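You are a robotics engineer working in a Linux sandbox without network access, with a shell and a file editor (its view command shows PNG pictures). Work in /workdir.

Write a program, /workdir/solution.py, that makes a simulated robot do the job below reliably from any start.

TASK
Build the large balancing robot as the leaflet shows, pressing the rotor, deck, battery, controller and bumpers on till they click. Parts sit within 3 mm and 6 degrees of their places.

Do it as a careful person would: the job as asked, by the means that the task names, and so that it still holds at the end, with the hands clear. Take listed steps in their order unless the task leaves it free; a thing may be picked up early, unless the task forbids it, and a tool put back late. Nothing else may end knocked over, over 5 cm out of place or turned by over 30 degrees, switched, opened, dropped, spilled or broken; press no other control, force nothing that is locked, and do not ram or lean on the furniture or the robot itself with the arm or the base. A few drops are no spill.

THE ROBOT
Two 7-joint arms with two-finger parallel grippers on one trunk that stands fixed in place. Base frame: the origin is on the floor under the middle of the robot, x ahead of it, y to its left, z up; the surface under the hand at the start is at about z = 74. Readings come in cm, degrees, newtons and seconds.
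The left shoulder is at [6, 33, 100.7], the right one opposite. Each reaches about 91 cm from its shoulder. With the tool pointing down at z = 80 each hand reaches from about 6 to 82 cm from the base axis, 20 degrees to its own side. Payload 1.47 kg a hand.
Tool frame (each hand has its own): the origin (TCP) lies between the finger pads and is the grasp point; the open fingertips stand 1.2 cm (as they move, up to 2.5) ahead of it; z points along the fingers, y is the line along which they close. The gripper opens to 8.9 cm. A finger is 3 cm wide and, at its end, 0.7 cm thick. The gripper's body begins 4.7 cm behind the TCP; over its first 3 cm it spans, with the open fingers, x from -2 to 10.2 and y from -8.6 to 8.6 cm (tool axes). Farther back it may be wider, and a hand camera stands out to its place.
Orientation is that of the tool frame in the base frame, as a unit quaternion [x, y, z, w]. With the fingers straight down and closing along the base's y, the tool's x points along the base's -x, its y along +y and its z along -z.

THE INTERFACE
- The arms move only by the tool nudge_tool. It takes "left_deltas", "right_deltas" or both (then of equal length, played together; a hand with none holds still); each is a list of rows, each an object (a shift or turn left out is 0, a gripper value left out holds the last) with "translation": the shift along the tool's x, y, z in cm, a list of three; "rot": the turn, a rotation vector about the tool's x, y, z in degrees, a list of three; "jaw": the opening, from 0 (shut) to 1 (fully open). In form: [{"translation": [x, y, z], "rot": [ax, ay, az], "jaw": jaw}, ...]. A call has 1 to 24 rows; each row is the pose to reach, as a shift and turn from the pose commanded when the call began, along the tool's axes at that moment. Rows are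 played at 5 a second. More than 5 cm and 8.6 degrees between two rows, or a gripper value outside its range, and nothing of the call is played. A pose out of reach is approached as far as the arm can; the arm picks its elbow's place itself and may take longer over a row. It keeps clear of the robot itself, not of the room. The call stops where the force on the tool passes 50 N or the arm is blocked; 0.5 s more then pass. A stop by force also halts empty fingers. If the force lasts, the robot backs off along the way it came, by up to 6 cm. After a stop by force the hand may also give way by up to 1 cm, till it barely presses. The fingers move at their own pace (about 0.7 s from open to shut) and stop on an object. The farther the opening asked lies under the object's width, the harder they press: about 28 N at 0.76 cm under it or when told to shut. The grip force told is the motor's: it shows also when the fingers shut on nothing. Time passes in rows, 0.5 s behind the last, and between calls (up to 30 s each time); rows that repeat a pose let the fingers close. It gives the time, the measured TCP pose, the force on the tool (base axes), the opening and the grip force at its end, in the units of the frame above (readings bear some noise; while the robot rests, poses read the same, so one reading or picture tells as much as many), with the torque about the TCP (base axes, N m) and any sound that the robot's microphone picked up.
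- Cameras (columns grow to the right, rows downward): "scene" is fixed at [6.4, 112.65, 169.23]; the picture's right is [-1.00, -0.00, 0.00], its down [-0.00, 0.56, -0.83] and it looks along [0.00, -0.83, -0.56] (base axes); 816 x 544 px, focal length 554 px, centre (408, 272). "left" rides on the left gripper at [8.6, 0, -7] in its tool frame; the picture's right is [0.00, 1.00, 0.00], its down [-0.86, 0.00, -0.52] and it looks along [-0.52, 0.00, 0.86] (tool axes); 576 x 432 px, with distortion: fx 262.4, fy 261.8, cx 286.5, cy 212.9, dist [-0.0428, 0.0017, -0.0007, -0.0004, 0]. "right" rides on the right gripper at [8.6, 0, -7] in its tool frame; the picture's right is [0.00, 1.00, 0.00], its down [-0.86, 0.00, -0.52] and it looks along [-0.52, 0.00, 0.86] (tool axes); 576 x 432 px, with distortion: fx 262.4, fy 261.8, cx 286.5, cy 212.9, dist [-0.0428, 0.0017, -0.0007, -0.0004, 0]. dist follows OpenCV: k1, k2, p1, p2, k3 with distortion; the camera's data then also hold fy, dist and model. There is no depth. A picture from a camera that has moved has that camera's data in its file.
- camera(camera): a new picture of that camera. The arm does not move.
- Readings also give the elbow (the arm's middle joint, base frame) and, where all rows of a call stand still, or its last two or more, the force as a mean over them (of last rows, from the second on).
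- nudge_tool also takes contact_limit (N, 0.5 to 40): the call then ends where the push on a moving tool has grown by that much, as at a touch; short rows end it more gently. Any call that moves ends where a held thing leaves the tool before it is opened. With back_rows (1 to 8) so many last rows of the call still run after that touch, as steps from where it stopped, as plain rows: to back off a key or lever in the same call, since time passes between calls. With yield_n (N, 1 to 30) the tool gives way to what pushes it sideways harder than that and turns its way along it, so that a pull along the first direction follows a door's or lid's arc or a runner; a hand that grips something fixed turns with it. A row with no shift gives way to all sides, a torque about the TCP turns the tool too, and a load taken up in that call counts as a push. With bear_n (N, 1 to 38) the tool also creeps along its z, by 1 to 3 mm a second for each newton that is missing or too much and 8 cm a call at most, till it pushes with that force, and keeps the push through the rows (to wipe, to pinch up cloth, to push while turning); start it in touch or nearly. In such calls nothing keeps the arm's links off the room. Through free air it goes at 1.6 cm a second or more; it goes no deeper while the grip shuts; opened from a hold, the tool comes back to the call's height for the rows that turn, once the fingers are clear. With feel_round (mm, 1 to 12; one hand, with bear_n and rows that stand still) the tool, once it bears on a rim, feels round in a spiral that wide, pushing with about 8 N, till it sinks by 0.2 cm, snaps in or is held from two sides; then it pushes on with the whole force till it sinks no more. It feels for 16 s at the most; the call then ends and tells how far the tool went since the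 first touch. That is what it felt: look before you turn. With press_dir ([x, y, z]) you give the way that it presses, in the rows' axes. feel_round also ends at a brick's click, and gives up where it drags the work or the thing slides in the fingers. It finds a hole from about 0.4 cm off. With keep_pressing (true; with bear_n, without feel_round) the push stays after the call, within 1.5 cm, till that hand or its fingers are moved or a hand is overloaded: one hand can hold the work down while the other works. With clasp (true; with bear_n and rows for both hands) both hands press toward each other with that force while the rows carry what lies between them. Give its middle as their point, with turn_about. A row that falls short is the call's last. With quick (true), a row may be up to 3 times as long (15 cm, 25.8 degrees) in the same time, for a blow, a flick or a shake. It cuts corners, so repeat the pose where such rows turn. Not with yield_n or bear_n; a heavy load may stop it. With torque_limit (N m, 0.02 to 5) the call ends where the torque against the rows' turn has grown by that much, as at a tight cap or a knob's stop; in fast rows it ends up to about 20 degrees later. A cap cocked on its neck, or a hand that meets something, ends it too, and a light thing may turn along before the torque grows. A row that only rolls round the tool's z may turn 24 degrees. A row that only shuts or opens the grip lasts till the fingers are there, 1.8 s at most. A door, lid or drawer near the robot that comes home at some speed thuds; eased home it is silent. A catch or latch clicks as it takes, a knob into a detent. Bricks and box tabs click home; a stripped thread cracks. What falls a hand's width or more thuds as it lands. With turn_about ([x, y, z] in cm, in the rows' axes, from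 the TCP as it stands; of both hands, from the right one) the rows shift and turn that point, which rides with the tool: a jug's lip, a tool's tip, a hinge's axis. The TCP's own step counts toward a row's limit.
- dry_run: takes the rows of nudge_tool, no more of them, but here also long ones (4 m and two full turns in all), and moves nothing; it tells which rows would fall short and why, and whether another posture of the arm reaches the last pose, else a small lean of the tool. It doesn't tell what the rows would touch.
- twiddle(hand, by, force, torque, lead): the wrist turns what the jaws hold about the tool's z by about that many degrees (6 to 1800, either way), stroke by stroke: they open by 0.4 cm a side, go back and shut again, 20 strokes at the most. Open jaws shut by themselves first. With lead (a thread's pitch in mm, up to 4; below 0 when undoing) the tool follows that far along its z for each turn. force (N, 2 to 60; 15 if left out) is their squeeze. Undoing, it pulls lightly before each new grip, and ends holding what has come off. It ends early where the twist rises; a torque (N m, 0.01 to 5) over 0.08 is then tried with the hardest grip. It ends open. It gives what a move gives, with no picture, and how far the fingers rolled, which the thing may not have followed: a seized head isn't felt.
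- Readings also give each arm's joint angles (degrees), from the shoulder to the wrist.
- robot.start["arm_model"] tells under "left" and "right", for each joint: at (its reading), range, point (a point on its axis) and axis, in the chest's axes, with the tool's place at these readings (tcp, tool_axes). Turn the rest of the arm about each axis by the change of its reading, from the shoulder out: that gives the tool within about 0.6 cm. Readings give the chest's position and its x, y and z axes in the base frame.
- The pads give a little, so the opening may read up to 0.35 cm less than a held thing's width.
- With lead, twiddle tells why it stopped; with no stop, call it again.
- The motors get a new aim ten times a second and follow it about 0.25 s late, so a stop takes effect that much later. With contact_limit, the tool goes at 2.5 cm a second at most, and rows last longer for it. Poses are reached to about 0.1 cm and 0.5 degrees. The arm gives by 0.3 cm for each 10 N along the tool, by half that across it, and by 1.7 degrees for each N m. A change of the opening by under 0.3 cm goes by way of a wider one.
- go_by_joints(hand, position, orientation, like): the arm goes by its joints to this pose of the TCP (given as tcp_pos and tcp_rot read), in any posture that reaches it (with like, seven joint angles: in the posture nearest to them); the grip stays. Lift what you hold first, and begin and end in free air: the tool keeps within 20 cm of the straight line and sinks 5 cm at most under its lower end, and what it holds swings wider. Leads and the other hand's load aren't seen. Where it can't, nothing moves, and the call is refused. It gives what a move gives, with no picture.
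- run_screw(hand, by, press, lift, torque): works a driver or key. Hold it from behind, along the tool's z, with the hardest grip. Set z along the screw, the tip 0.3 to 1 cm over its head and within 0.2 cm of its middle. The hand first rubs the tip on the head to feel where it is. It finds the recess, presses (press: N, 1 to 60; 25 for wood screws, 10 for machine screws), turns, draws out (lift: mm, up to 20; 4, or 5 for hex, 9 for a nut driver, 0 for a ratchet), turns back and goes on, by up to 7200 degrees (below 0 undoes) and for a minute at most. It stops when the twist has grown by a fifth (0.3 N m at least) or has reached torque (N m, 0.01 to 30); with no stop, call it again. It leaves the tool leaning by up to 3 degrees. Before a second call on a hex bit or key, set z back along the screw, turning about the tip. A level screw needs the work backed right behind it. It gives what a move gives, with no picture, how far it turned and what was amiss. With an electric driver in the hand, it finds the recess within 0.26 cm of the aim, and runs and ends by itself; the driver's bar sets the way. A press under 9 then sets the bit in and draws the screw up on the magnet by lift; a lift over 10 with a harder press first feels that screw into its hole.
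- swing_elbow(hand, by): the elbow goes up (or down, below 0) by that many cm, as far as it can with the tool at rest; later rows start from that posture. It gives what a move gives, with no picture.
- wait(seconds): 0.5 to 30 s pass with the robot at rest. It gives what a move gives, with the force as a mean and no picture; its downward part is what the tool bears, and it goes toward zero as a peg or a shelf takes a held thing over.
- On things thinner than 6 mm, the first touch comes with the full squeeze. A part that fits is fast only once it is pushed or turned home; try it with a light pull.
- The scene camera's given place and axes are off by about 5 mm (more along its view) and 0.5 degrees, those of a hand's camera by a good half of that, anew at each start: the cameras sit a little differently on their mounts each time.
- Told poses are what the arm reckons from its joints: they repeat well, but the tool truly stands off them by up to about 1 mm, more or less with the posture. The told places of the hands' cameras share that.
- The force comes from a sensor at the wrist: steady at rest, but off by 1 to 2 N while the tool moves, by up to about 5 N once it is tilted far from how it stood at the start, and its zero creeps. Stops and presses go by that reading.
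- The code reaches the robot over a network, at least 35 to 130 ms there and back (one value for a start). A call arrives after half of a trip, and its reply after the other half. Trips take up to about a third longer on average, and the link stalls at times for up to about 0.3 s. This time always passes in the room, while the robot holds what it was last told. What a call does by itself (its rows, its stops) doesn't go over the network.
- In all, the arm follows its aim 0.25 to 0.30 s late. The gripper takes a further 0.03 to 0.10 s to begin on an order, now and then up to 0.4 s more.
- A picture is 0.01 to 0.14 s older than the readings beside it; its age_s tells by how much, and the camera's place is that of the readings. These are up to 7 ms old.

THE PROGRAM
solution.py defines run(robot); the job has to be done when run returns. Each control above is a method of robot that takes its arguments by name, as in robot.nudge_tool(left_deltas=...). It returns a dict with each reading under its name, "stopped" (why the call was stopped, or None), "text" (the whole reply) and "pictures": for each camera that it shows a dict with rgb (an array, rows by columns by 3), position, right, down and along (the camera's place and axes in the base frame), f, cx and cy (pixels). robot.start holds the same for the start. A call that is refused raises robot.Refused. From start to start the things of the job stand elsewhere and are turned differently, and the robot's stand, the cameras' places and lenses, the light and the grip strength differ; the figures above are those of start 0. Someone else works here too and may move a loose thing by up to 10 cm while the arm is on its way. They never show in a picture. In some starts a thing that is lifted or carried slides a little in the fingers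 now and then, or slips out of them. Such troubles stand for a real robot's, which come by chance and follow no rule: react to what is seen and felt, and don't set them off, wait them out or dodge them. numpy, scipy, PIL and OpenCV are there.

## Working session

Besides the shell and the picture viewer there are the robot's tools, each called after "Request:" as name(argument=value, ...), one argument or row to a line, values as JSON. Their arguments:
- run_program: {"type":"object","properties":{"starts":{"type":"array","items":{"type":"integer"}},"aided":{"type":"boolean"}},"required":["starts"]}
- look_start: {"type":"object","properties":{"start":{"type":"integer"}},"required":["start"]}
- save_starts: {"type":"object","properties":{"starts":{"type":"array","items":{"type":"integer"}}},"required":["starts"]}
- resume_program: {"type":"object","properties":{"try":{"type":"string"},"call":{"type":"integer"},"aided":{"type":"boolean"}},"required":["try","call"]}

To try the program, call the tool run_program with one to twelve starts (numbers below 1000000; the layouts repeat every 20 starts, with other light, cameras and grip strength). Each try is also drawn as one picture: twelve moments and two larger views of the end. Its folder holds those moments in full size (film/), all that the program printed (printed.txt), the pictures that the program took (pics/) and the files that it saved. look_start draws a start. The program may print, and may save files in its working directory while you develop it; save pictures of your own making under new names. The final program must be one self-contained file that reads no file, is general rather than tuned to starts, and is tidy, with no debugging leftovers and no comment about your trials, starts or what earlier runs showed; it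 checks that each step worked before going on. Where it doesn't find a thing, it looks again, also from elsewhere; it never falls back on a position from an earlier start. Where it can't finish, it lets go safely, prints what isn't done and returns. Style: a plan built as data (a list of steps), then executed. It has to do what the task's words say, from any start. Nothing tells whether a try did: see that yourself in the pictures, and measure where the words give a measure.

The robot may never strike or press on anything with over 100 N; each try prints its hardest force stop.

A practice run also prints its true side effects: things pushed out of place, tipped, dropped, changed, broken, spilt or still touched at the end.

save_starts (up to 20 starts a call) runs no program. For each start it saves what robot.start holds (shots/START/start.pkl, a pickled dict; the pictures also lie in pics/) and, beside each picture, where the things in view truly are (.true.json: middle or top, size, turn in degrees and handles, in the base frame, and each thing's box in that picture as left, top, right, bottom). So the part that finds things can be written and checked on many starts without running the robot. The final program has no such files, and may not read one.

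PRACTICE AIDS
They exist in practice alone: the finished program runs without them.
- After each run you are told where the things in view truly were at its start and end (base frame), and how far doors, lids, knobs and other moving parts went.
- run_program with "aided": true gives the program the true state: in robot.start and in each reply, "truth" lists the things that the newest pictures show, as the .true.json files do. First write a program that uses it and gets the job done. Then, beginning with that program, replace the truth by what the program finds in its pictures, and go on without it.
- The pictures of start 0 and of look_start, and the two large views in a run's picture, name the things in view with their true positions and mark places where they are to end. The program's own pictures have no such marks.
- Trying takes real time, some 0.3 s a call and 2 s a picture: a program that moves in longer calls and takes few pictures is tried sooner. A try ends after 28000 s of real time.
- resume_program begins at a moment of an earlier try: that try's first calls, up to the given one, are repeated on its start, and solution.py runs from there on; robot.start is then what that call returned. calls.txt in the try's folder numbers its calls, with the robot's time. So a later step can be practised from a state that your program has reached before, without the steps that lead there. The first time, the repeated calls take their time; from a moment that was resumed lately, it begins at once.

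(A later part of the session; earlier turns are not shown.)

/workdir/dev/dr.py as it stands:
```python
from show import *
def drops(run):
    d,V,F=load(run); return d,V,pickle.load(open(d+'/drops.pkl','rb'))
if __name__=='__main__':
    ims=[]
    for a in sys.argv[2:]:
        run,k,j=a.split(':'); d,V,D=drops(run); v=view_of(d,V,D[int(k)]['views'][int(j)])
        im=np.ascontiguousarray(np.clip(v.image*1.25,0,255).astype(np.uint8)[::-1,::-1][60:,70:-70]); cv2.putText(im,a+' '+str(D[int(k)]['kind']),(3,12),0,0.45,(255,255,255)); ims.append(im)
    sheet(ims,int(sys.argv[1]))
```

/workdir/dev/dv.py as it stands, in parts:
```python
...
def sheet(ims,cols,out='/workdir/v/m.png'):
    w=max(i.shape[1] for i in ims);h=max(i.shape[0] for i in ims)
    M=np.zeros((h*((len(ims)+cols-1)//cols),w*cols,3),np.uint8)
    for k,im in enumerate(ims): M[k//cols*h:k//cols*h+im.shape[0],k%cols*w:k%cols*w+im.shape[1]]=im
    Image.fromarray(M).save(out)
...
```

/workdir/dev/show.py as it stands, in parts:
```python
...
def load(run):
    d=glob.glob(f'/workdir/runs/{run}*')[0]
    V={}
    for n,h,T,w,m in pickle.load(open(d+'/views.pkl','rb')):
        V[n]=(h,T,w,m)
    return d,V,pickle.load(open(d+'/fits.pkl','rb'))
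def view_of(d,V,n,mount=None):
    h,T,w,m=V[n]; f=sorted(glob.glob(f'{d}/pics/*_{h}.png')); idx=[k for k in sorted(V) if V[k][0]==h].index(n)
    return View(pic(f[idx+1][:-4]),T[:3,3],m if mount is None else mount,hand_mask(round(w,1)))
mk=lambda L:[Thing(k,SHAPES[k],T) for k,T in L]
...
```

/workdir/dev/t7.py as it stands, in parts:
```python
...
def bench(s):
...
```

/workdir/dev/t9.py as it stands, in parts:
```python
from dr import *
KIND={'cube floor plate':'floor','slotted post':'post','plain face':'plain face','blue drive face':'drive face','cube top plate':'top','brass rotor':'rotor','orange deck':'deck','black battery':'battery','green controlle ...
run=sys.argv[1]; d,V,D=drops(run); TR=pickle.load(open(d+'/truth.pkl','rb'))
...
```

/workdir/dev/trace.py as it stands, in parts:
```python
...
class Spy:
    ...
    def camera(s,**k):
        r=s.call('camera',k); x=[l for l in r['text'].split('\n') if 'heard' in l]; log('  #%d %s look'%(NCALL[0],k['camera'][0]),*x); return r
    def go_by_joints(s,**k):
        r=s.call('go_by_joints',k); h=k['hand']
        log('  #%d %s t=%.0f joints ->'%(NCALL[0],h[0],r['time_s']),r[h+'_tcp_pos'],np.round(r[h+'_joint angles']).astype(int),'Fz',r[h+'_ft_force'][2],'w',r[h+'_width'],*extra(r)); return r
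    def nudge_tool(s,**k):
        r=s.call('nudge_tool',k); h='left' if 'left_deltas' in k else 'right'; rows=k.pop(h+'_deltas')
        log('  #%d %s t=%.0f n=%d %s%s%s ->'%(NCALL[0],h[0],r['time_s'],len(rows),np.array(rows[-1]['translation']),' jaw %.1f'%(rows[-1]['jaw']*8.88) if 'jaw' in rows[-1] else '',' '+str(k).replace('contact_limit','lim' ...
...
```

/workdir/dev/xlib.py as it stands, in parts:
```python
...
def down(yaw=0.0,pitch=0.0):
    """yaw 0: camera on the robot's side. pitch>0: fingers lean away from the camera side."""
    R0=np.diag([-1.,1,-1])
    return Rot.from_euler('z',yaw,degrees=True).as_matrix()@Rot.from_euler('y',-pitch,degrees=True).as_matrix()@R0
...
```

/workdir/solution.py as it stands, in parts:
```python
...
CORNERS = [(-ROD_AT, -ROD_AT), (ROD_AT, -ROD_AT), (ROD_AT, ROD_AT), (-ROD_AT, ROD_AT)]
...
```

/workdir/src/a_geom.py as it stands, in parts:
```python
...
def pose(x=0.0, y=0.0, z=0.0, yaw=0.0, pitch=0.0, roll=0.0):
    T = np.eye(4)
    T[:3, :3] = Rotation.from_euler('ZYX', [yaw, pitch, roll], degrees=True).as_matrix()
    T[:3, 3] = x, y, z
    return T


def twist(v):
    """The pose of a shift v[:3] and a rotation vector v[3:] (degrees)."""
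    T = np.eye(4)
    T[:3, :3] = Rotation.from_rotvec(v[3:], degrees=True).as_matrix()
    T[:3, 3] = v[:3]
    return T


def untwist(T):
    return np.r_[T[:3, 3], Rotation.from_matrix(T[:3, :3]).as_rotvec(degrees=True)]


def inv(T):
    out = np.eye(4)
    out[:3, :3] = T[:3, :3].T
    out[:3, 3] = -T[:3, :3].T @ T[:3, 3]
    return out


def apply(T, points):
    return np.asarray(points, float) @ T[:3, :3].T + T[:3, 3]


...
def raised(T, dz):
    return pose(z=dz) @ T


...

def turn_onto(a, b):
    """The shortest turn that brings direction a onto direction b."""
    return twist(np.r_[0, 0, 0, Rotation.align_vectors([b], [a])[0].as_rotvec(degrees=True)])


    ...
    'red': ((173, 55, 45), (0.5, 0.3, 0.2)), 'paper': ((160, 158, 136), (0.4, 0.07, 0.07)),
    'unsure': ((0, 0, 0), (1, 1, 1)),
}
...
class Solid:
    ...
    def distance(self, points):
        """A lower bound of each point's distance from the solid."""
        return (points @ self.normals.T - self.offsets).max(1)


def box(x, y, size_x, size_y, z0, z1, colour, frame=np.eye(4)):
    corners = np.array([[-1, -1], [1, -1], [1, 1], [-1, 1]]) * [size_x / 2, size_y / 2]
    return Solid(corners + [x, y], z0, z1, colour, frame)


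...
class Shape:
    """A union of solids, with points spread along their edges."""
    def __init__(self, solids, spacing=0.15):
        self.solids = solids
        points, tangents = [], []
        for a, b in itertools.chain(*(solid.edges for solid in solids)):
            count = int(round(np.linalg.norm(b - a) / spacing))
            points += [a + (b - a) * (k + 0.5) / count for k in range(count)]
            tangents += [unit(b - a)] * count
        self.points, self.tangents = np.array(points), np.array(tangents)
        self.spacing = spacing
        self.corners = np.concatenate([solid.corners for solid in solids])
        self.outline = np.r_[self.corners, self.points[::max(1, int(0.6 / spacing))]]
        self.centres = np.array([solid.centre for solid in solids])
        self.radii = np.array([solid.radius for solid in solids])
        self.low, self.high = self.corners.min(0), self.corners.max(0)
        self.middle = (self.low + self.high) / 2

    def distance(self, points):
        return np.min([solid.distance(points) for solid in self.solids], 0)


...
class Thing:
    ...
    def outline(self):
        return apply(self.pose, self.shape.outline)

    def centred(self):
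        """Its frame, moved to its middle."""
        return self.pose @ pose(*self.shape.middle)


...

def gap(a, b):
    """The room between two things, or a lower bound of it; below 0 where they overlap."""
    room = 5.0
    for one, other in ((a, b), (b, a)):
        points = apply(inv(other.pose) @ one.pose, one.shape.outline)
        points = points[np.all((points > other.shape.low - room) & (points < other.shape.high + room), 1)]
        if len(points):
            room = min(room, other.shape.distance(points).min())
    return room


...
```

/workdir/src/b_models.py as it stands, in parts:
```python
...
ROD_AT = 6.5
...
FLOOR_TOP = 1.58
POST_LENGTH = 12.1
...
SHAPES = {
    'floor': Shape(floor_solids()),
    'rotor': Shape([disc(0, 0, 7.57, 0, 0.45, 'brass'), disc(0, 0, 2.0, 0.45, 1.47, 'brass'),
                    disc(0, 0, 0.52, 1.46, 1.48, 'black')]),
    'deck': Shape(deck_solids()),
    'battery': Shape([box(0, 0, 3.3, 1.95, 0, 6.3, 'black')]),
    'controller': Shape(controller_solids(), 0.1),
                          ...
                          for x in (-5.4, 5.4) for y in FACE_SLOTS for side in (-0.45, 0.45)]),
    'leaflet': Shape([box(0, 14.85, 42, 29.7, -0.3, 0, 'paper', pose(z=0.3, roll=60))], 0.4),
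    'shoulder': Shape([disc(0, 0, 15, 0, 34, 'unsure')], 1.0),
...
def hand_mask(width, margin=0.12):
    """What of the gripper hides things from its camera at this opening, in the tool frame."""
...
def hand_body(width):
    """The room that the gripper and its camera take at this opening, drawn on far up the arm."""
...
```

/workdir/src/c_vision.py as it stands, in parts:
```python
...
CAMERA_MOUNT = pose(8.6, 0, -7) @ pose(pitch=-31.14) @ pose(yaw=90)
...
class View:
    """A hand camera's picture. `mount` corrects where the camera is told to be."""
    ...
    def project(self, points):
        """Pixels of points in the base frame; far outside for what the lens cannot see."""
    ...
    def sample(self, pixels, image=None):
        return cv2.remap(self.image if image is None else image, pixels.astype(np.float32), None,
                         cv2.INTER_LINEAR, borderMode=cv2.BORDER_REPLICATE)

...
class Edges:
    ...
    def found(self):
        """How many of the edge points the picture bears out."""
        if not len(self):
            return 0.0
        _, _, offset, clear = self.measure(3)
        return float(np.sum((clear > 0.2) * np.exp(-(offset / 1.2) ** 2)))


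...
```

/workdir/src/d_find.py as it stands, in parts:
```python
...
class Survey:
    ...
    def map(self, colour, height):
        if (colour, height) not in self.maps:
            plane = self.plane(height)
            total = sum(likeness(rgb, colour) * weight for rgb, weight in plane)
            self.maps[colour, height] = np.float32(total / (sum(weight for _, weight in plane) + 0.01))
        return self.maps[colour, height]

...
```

```bash
cd /workdir; grep -n -B3 -A2 "left the fingers" runs/015_start0/trace.txt | cut -c1-330 | head -20; grep -n -B3 -A1 "left the fingers" runs/015_start5/trace.txt | cut -c1-330 | head -20; cat runs/015_start0/printed.txt | head; cat > dev/t11.py <<'E'
from t7 import *
ims=[]
for s in map(int,sys.argv[1:]):
    b=bench(s); im=np.full((330,560,3),255,np.uint8); f=lambda p:np.int32(np.c_[280-4*p[:,1],370-4*p[:,0]])
    for a in b.arms:
        cv2.circle(im,tuple(f(a.shoulder[None])[0].tolist()),int(64.3*4),(200,200,255),1)
    for t in b.scene:
        cv2.polylines(im,[cv2.convexHull(f(t.outline()))],True,(255,0,0) if t.kind=='floor' else (0,0,0),1)
        if t.kind in('battery','controller','deck','rotor'): cv2.putText(im,t.kind[:3],tuple(f(t.pose[None,:3,3])[0].tolist()),0,0.35,(0,0,200))
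    cv2.putText(im,str(s),(5,20),0,0.7,(0,0,0)); ims.append(cv2.resize(im,None,fx=.8,fy=.8,interpolation=cv2.INTER_AREA))
    L=b.arms[1]; R_=b.arms[0]; C=np.array([(b.floor.pose@pose(x,y))[:2,3] for x,y in CORNERS]); print(s,b.floor.pose[:2,3].round(),'L',L.distance(C).max().round(1),'R',R_.distance(C).min().round(1),R_.distance(C).max().round(1))
sheet(ims,3)
E
cd dev; python t11.py $(seq 0 19) ; python t11.py 1 3 8 12 13 4 >/dev/null
```

```text
259-  #179 l t=358 n=3 [0. 0. 0.] jaw 0.0 -> [43.01, 18.27, 87.24] F [0.0, 0.2, 0.5] w 1.59
260-  #180 l t=360 n=7 [ 0.01  0.02 -3.  ] {'lim': 15} -> [42.95, 18.28, 90.21] F [0.1, -0.1, -0.1] w 1.59
261-  #181 l t=361 n=5 [  0.05   0.07 -12.16] -> [43.03, 18.21, 102.39] F [0.1, 0.0, 0.3] w 0.0 heard: thud
262:!!  Setback the post left the fingers
263-  #182 l t=363 n=3 [0. 0. 0.] jaw 8.9 -> [43.05, 18.21, 102.41] F [-0.2, 0.0, 0.1] w 8.88
264-  #183 l t=364 n=2 [ 0.01  0.02 -3.71] -> [43.01, 18.21, 106.1] F [-0.1, 0.0, 0.3] w 8.88
Setback: the post left the fingers.
Stopped: the post is not to be found again. Not fitted: post, post, drive face, drive face, plain face, plain face, top, bumper, bumper, bumper, bumper.
0 [53.  6.] L 63.2 R 51.9 70.3
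1 [61. 20.] L 66.1 R 68.1 84.8
2 [34.  5.] L 47.2 R 40.1 55.4
3 [63.  1.] L 74.1 R 57.2 75.6
4 [52. 11.] L 59.0 R 54.3 72.6
5 [47.  6.] L 57.8 R 47.5 65.4
6 [47. 14.] L 53.7 R 52.9 71.2
7 [49. 12.] L 55.3 R 54.6 69.4
8 [59.  7.] L 67.5 R 57.2 75.2
9 [42.  1.] L 56.2 R 43.1 57.1
10 [44. 17.] L 50.6 R 53.6 72.0
11 [48.  1.] L 61.6 R 45.3 62.0
12 [63.  5.] L 71.9 R 61.5 77.1
13 [45.  2.] L 59.1 R 43.5 61.9
14 [43. 17.] L 49.0 R 53.1 71.0
15 [49. 11.] L 56.4 R 52.9 70.7
16 [36. 10.] L 47.5 R 43.4 61.6
17 [43.  4.] L 54.9 R 44.9 61.2
18 [46. 18.] L 51.2 R 55.9 73.7
19 [59. 22.] L 62.6 R 67.8 86.1
```

View /workdir/v/m.png

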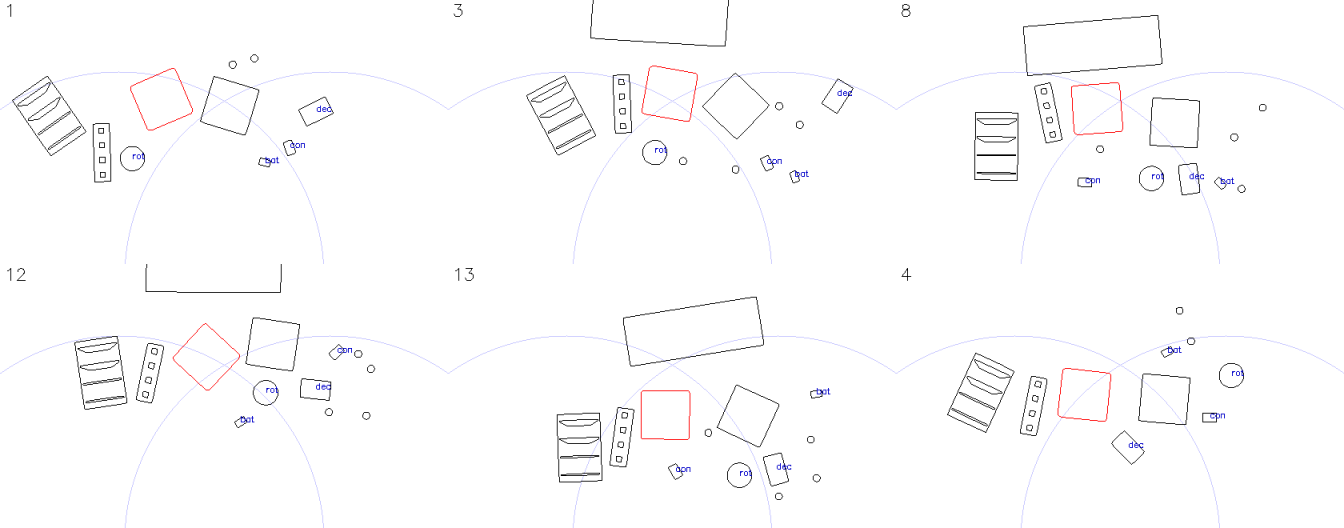

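```bash
cd /workdir/dev; cat > t12.py <<'E'
from dr import *
ims=[]
for run in ('016_start0','016_start2','016_start6'):
    d,V,D=drops(run); F=pickle.load(open(d+'/found.pkl','rb')); sc=mk(F[0][2]); L=[t for t in sc if t.kind=='leaflet'][0]
    best=[]
    for n in sorted(V):
        h,T,w,m=V[n]; cam=T@CAMERA_MOUNT; loc=apply(inv(L.pose),cam[:3,3]); p=apply(inv(cam),apply(L.pose,[np.sign(loc[0])*21,12,5]))
        if p[2]>0 and abs(p[0]/p[2])<.8 and abs(p[1]/p[2])<.55: best.append((-abs(loc[0]),n))
    n=sorted(best)[0][1]; v=view_of(d,V,n); im=np.clip(v.image*1.25,0,255).astype(np.uint8).copy()
    for sx in (-21,21):
        for y in (0,10,20,30): cv2.circle(im,tuple(np.int32(v.project(apply(L.pose,[[sx,y,0]]))[0]).tolist()),3,(255,0,255),-1)
    ims.append(im[::-1,::-1])
sheet(ims,3)
ims=[]
for run in ('016_start0','016_start2','016_start6'):
    d,V,D=drops(run); F=pickle.load(open(d+'/found.pkl','rb'))
    for k,(kind,T,sc) in enumerate(F):
        if kind=='battery':
            for n in D[k]['views']:
                v=view_of(d,V,n); p=np.int32(v.project(apply(T,[[0,0,3]]))[0]); 
                c=cv2.getRectSubPix(np.clip(255*(np.clip(v.image,0,None)/200)**.6,0,255).astype(np.uint8),(70,70),tuple(map(float,p))); ims.append(cv2.resize(c,None,fx=3,fy=3,interpolation=cv2.INTER_CUBIC))
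sheet(ims,4,'/workdir/v/m2.png')
E
python t12.py
```

```text
(no output)
```

View /workdir/v/m.png

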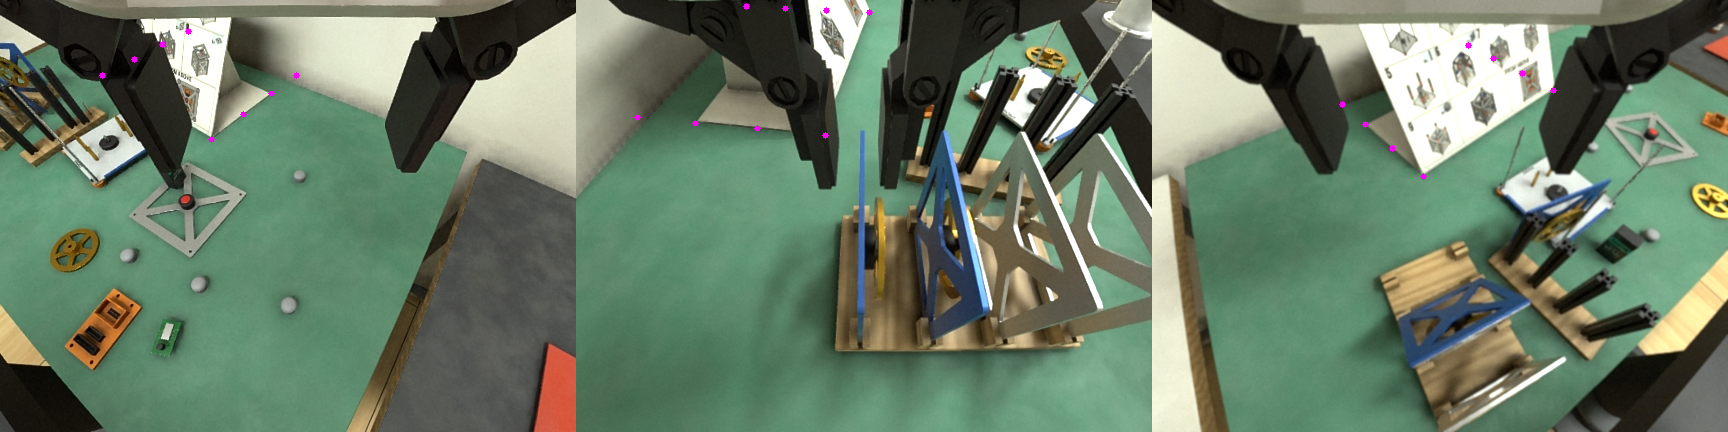

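View /workdir/v/m2.png

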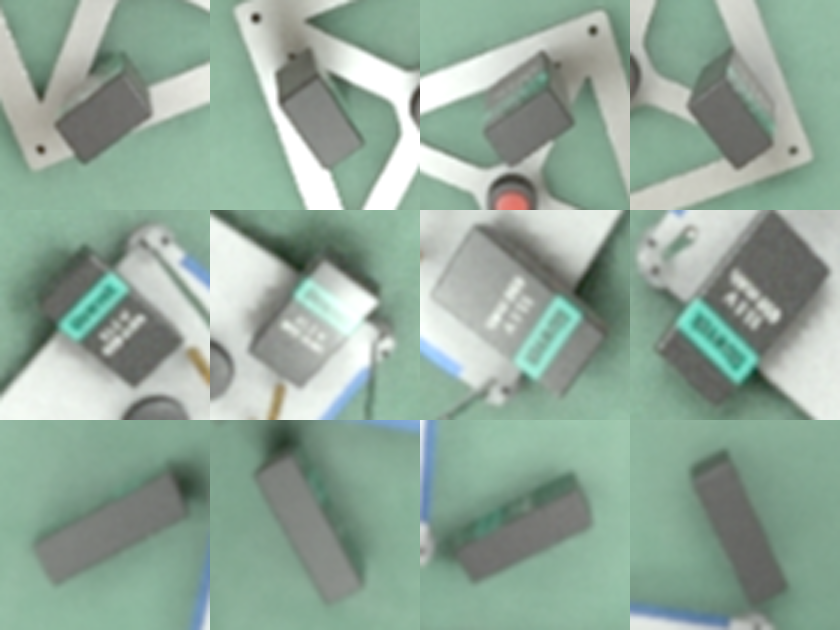

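```bash
cd /workdir/dev; cat > t12.py <<'E'
from dr import *
ims=[]
def flat(v,T,side):
    xs,zs=np.meshgrid(np.arange(-2,2,0.025),np.arange(6.8,-0.5,-0.025)); P=np.dstack([xs,np.full_like(xs,side*0.975),zs])
    return v.sample(v.project(apply(T,P.reshape(-1,3))).reshape(*xs.shape,2))
for run in ('015_start0','015_start5'):
    d,V,F=load(run); k=0
    for ns,th,sc,s in F:
        if th[0][0]=='battery' and len(ns)==1 and s>.5:
            v=view_of(d,V,ns[0]); T=th[0][1]; e=apply(inv(T),v.pose[:3,3])
            if abs(e[1])>4 and k<3:
                im=flat(v,T,np.sign(e[1])); k+=1
                print(run,ns,[ (round(6.8-i*.025,1),im[i,30:130].mean(0).round().astype(int).tolist()) for i in range(48,110,6)])
                ims.append(np.clip(im*1.5,0,255).astype(np.uint8))
d,V,D=drops('016_start2'); F=pickle.load(open(d+'/found.pkl','rb'))
for k,(kind,T,sc) in enumerate(F):
    if kind=='battery':
        for n in D[k]['views']:
            v=view_of(d,V,n); e=apply(inv(T),v.pose[:3,3]); im=flat(v,T,np.sign(e[1])); ims.append(np.clip(im*1.5,0,255).astype(np.uint8))
            g=im[...,1]-im[...,0]; m=g>45; m[:,:25]=m[:,135:]=0; m[:25]=m[265:]=0; print(np.median(im[m],0),6.8-.025*np.percentile(np.argwhere(m)[:,0],[2,98]))
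sheet(ims,8)
E
python t12.py
```

```text
[ 48.727 124.162 103.986] [2.425 1.075]
[138.107 186.759 169.293] [2.225 1.175]
[ 86.828 152.295 132.576] [2.375 1.225]
[ 44.373 121.126 101.113] [2.425 1.175]
```

View /workdir/v/m.png

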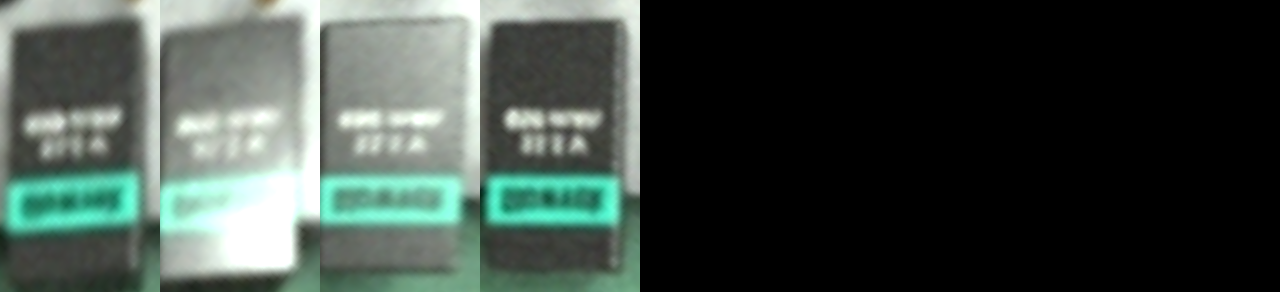

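```bash
cd /workdir; cp -r src src_old_1515; python - <<'E'
import re
p='src/a_geom.py'; s=open(p).read()
s=s.replace("""    'unsure': ((0, 0, 0), (1, 1, 1)),""","""    'teal': ((42, 112, 94), (0.5, 0.2, 0.1)), 'unsure': ((0, 0, 0), (1, 1, 1)),""")
s=s.replace('''def turn_onto(a, b):''','''def about(point, change):
    """A change of pose, made about a point instead of the origin."""
    return pose(*point) @ change @ pose(*np.negative(point))


def turn_onto(a, b):''')
s=s.replace('''def gap(a, b):
    """The room between two things, or a lower bound of it; below 0 where they overlap."""
    room = 5.0
''','''def gap(a, b):
    """The room between two things, or a lower bound of it; below 0 where they overlap."""
    room = 5.0
    if np.linalg.norm(apply(a.pose, a.shape.middle) - apply(b.pose, b.shape.middle)) > (
            a.shape.radius + b.shape.radius + room):
        return room
''')
s=s.replace('''        self.middle = (self.low + self.high) / 2
''','''        self.middle = (self.low + self.high) / 2
        self.radius = np.linalg.norm(self.corners - self.middle, axis=1).max()
''')
s=s.replace('''    def centred(self):
        """Its frame, moved to its middle."""
        return self.pose @ pose(*self.shape.middle)
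''','''    def middle(self):
        return apply(self.pose, self.shape.middle)

    def tilt(self):
        return float(np.degrees(np.arccos(np.clip(self.pose[2, 2], -1, 1))))

    def lowest(self):
        return apply(self.pose, self.shape.corners)[:, 2].min()
''')
s=s.replace('''    if np.linalg.norm(apply(a.pose, a.shape.middle) - apply(b.pose, b.shape.middle)) > (
            a.shape.radius + b.shape.radius + room):
''','''    if np.linalg.norm(a.middle() - b.middle()) > a.shape.radius + b.shape.radius + room:
''')
open(p,'w').write(s)
p='src/b_models.py'; s=open(p).read()
s=s.replace("""Shape([box(0, 0, 3.3, 1.95, 0, 6.3, 'black')])""","""Shape([box(0, 0, 3.3, 1.95, 0, 6.3, 'black'), box(0, 0, 3.2, 1.96, 3.9, 5.2, 'teal')])""")
s=s.replace("""    'leaflet': Shape([box(0, 14.85, 42, 29.7, -0.3, 0, 'paper', pose(z=0.3, roll=60))], 0.4),""","""    'leaflet': Shape([box(0, 14.85, 42, 29.7, -0.3, 0, 'paper', pose(z=0.3, roll=60)),
                      box(0, 10.5, 42, 20, 0, 0.3, 'unsure'), box(0, 15.5, 42, 1, 0, 25, 'unsure')], 0.4),""")
open(p,'w').write(s)
E
cat > src/e_arm.py <<'E'


# ---------------------------------------------------------------- the arms

SHOULDERS = {'left': np.array([6.0, 33.0, 100.7]), 'right': np.array([6.0, -33.0, 100.7])}
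WRIST_BEHIND, WRIST_ASIDE, ARM_SPAN = 24.7, 7.6, 63.8
ROLL_RANGE = 155.0
FULL_WIDTH = 8.88
DOWN = pose(pitch=180)


class Setback(Exception):
    """A move did not work out; `thing` has to be found anew before the next try."""

    def __init__(self, reason, thing=None):
        super().__init__(reason)
        self.thing = thing


def tool_pose(x, y, z, yaw, lean=0.0):
    """Fingers down. At yaw 0 the camera is on the robot's side; `lean` lifts the fingers from it."""
    return pose(x, y, z, yaw) @ pose(pitch=-lean) @ DOWN


def lean_of(T):
    return float(np.degrees(np.arccos(np.clip(-T[2, 2], -1, 1))))


def at_height(T, z):
    return raised(T, z - T[2, 3])


def backed(T, distance):
    return T @ pose(z=-distance)


def line(start, end, step):
    """A straight path in rows of at most `step` cm and 8 degrees, with a half step at each end."""
    change = untwist(inv(start) @ end)
    count = max(np.linalg.norm(change[:3]) / step, np.linalg.norm(change[3:]) / 8.0)
    steps = np.r_[0.5, np.ones(int(np.ceil(count)) - 1), 0.5] if count > 0.5 else np.ones(1)
    return [start @ twist(change * share) for share in np.cumsum(steps) / steps.sum()]


class Arm:
    """One arm with its gripper and camera.

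    While it has a `load`, `gripped` is the load's pose in the tool frame as it was gripped or last
    came to rest in the fingers, and `hold` is that pose as last measured.
    """

    def __init__(self, robot, name):
        self.robot, self.name, self.partner = robot, name, None
        self.shoulder = SHOULDERS[name]
        self.mount = np.eye(4)
        self.clicks, self.stopped, self.refused = 0, None, []
        self.load = self.gripped = self.hold = self.held_width = None
        self.read(robot.start)

    def read(self, reply):
        self.pose = np.eye(4)
        self.pose[:3, :3] = Rotation.from_quat(reply[self.name + '_tcp_rot']).as_matrix()
        self.pose[:3, 3] = reply[self.name + '_tcp_pos']
        self.width = reply[self.name + '_width']
        if self.load:
            self.load.pose = self.pose @ self.hold

    def note(self, reply):
        """Takes in the reply to a move of this arm, and checks that neither hand has lost its load."""
        self.stopped = reply['stopped']
        self.clicks += bool(re.search('heard:.*(snap|click)', reply['text']))
        self.read(reply)
        self.partner.read(reply)
        for arm in self, self.partner:
            if arm.load and arm.width < arm.held_width / 2:
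                load, arm.load = arm.load, None
                raise Setback(f'the {load.kind} left the fingers', load)

    def look(self):
        picture = self.robot.camera(camera=self.name)['pictures'][self.name]
        view = View(picture, self.pose[:3, 3], self.mount, hand_mask(round(self.width, 1)))
        view.others = [self.partner.hand()]
        return view

    def hand(self, T=None, width=None):
        """The hand as a thing in the way, where it is or at T."""
        return Thing('hand', hand_body(round(self.width if width is None else width, 1)),
                     self.pose if T is None else T)

    def distance(self, xy):
        return np.linalg.norm(xy - self.shoulder[:2], axis=-1)

    def bearing(self, point):
        dx, dy = point[:2] - self.shoulder[:2]
        return float(np.degrees(np.arctan2(dy, dx)))

    def heading(self, T):
        """The bearing of the wrist with the tool at T."""
        return self.bearing(backed(T, WRIST_BEHIND)[:3, 3])

    def roll(self, T):
        """The last joint's turn from the middle of its range, with the elbow upright."""
        x, y, _ = pose(yaw=self.heading(T), pitch=20)[:3, 0] @ T[:3, :3]
        return float(np.degrees(np.arctan2(y, x)))

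    def rolled(self, x, y, z, roll):
        return tool_pose(x, y, z, self.bearing(np.array([x, y])) + roll + 180)

    def stretch(self, T):
        """Distance from the shoulder to the wrist with the tool at T."""
        towards = T[:3, 3] - WRIST_BEHIND * T[:3, 2] - self.shoulder
        along = towards @ T[:3, 2]
        return float(np.hypot(along, np.linalg.norm(towards - along * T[:3, 2]) - WRIST_ASIDE))

    def reaches(self, T):
        refused = any(np.linalg.norm(T[:2, 3] - other[:2, 3]) < 3 and np.abs(T[:3, :3] - other[:3, :3]).max() < 0.4
                      for other in self.refused)
        return 13 < self.stretch(T) <= ARM_SPAN and abs(self.roll(T)) <= ROLL_RANGE and not refused

    def way(self, T):
        """Points of the arc round the shoulder along which the joints take the tool to T."""
        angles = np.radians(np.linspace(self.bearing(self.pose[:2, 3]), self.bearing(T[:2, 3]), 30))
        radii = np.linspace(self.distance(self.pose[:2, 3]), self.distance(T[:2, 3]), 30)
        return self.shoulder[:2] + radii[:, None] * np.c_[np.cos(angles), np.sin(angles)]

    def play(self, poses, width=None, **options):
        """One call that takes the tool through these poses."""
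        rows = []
        for T in poses:
            step = untwist(inv(self.pose) @ T)
            rows.append({'translation': step[:3].tolist(), 'rot': step[3:].tolist()})
            if width is not None:
                rows[-1]['jaw'] = float(np.clip(width / FULL_WIDTH, 0, 1))
        self.note(self.robot.nudge_tool(**{self.name + '_deltas': rows}, **options))

    def go(self, T, step=4.0, limit=None):
        """Goes straight to T; False if the tool was stopped, or met a force of `limit`."""
        options = {} if limit is None else {'contact_limit': limit}
        for _ in range(10):
            rows = line(self.pose, T, step)
            self.play(rows[:24], **options)
            if self.stopped or len(rows) <= 24:
                break
        return not self.stopped

    def to_height(self, z, step, limit):
        return self.go(at_height(self.pose, z), step, limit)

    def ease(self, z, step, limit):
        """Goes up or down to z, and gives way to the side where the load binds."""
        for _ in range(2):
            if self.to_height(z, step, limit):
                return True
            self.play([self.pose] * 4, yield_n=1.5)
        return self.to_height(z, step, limit)

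    def grip(self, width):
        self.play([self.pose] * 3, width)

    def take(self, thing, hold):
        self.load, self.held_width = thing, self.width
        self.hold = self.gripped = hold

    def swing(self, T):
        """Goes to T by the joints, with the elbow upright."""
        side = -float(np.sign(self.shoulder[1]))
        for _ in range(2):
            try:
                self.note(self.robot.go_by_joints(
                    hand=self.name, position=T[:3, 3].tolist(),
                    orientation=Rotation.from_matrix(T[:3, :3]).as_quat().tolist(),
                    like=[side * self.heading(T), 0, 0, 110, 0, 70, -side * self.roll(T)]))
            except self.robot.Refused:
                break
            if np.linalg.norm(self.pose[:3, 3] - T[:3, 3]) < 1:
                return
        self.refused.append(T)
        raise Setback(f'the {self.name} arm did not get where it was sent')

    def hover(self, T):
        """Goes to a pose close by, across at the greater height; False if the tool met something."""
        top = max(T[2, 3], self.pose[2, 3])
        for stage in at_height(self.pose, top), at_height(T, top), T:
            if np.abs(untwist(inv(self.pose) @ stage) / [1, 1, 1, 5, 5, 5]).max() > 0.15 and not self.go(stage, 1.0, 6):
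                return False
        return True

    def settle(self, T, tip):
        """Brings a point of the tool frame as near to its place at T as the arm's steps allow."""
        for _ in range(6):
            off = apply(T, tip) - apply(self.pose, tip)
            if np.abs(untwist(T @ inv(self.pose))[3:]).max() > 0.4:
                self.play([T])
            elif np.abs(off[:2]).max() > 0.058:
                self.play([pose(*0.7 * off) @ self.pose])
            else:
                break
E
cat > src/f_plan.py <<'E'


# ---------------------------------------------------------------- the plan

@dataclass(frozen=True)
class Handling:
    """How a kind of part is gripped, in its own frame, and how it goes onto the assembly."""
    spot: tuple            # x and y of the grip, and the height of the fingertips
    widths: dict           # its width between the fingers, by the tool's yaw
    turns: int = 360       # the yaw after which it is the same again
    tumbles: int = 360     # the same for a turn about its y
    entry: float = 0.0     # how far above its seat it first meets the assembly
    clicks: bool = False
    edge_on: bool = False  # the camera of the hand that holds it sees only its edge


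ROUND = 30


def all_round(width):
    return dict.fromkeys(range(0, 360, ROUND), width)


HANDLING = {
    'floor': Handling((0, 0, FLOOR_TOP + 0.1), {90: 3.58, 270: 3.58}),
    'rotor': Handling((0, 0, 0.55), all_round(2.0), ROUND, entry=1.35, clicks=True),
    'deck': Handling((0, 1.6, 0.5), {90: 3.95, 270: 3.95}, entry=1.2, clicks=True),
    'battery': Handling((0, 0, 2.6), {0: 2.0, 90: 3.4, 180: 2.0, 270: 3.4}, 180, entry=1.1, clicks=True),
    'controller': Handling((0, 0, 0.3), {90: 4.2, 270: 4.2}, entry=0.65, clicks=True),
    'post': Handling((0, 0, 7.8), dict.fromkeys((0, 90, 180, 270), 1.6), 90, 180, entry=13.45),
    'drive face': Handling((0, 0, 9.8), {0: 0.3, 180: 0.3}, 360, 90, entry=12.1, edge_on=True),
    'plain face': Handling((0, 0, 8.5), {0: 0.3, 180: 0.3}, 180, 90, entry=12.1, edge_on=True),
    'top': Handling((0, 0, 0.42), all_round(2.5), 90, entry=1.35),
    'bumper': Handling((0, 0, 0.15), all_round(2.19), ROUND, entry=1.05, clicks=True),
}

# Where else a part that has fallen over can be pinched: a point, the axis of closing and the width.
FACE_PINCHES = [(apply(about((0, 0, POST_LENGTH / 2), pose(pitch=turn)), point), axis, width)
                for turn in (0, 90, 180, 270)
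                for point, axis, width in (((0, 0, 0.6), 0 if turn % 180 else 2, 1.2), ((0, 0, 0.6), 1, 0.3),
                                           ((5.2, 0, 0.9), 1, 0.3))]
PINCHES = {
    'rotor': [((0, 0, 0.22), 0, 7.57)],
    'deck': [((0, y, 0.2), 0, 5.62) for y in (-3.5, 0, 3.5)],
    'battery': [((0, 0, z), axis, width) for z in (0.7, 3.15, 5.6) for axis, width in ((0, 3.4), (1, 2.0))],
    'controller': [((0, 0, 0.93), 0, 4.2), ((0, 0, 0.93), 1, 2.6)],
    'post': [((0, 0, z), axis, 1.6) for z in (1.2, 4.0, 8.1, 10.9) for axis in (0, 1)],
    'drive face': FACE_PINCHES + [((0, -1.27, POST_LENGTH / 2), axis, 7.55) for axis in (0, 2)],
    'plain face': FACE_PINCHES,
    'top': [((s * 6.49 * (axis == 0), s * 6.49 * (axis == 1), 0.15), axis, 1.62) for s in (-1, 1) for axis in (0, 1)],
    'bumper': [((0, 0, 0.5), 0, 2.19)],
}


@dataclass(eq=False)
class Step:
    """A part and its seat in the frame of the floor plate, whose front is towards -y."""
    kind: str
    seat: np.ndarray


# Steps of the same kind may be done in any order.
DECK_Z, TOP_Z = 4.8, FLOOR_TOP + POST_LENGTH
PLAN = [
    Step('rotor', pose(0, 0, 2.68)),
    Step('deck', pose(0, 0.04, DECK_Z)),
    Step('battery', pose(0, 2.0, DECK_Z + 0.5)),
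    Step('controller', pose(0, -1.94, DECK_Z + 0.58)),
    *(Step('post', pose(x, y, FLOOR_TOP)) for x, y in CORNERS),
    Step('drive face', pose(0, ROD_AT, FLOOR_TOP)),
    Step('drive face', pose(ROD_AT, 0, FLOOR_TOP, -90)),
    Step('plain face', pose(0, -ROD_AT, FLOOR_TOP)),
    Step('plain face', pose(-ROD_AT, 0, FLOOR_TOP, 90)),
    Step('top', pose(0, 0, TOP_Z)),
    *(Step('bumper', pose(x, y, TOP_Z + 0.3)) for x, y in CORNERS),
]


def tumbles(kind):
    """The turns end over end, in its own frame, after which a part is the same again."""
    return [about((0, 0, SHAPES[kind].middle[2]), pose(pitch=angle)) for angle in range(0, 360, HANDLING[kind].tumbles)]
E
grep -n "battery" runs/015_start5/trace.txt | head -20
```

```text
43:  found battery share 0.87 (32.14 9.44 74.00 | -126.16 0.00 0.00) scores [0.5  0.49 0.49 0.48 0.48 0.44 0.44 0.5 ]
114:== MOVE battery left from (32.14 9.44 74.00 | -126.16 0.00 0.00) grip (0.00 -0.00 6.10 | -0.00 0.00 180.00) w 2.0 seat (0.00 2.00 5.30 | 0.00 0.00 0.00) real 331
121:     fit battery x1 v1 share 0.95 (32.12 9.51 73.97 | -126.02 -0.08 0.20) moved [-0.04 -0.05 -0.02  0.2  -0.08  0.15]
130:     fit battery x1 v1 share 0.97 (48.64 6.84 90.48 | -77.95 -0.02 0.23) moved [-0.06 -0.   -0.    0.08  0.01 -0.1 ]
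131:     fit battery x1 v1 share 0.98 (48.64 6.85 90.44 | -77.92 -0.95 0.25) moved [-0.07 -0.   -0.04  0.1  -0.92 -0.07]
136:     fit battery x1 v1 share 0.91 (48.53 6.78 80.94 | -77.30 -0.48 -0.03) moved [ 0.   -0.    0.02 -0.03 -0.01  0.11]
137:     fit battery x1 v1 share 0.90 (48.53 6.78 80.97 | -77.31 -0.13 -0.00) moved [ 0.01  0.    0.05 -0.01  0.34  0.1 ]
147:     fit battery x1 v1 share 0.86 (48.41 6.74 79.40 | -76.84 0.16 -0.45) moved [ 0.07 -0.05  0.14 -0.53  0.38  0.71]
```

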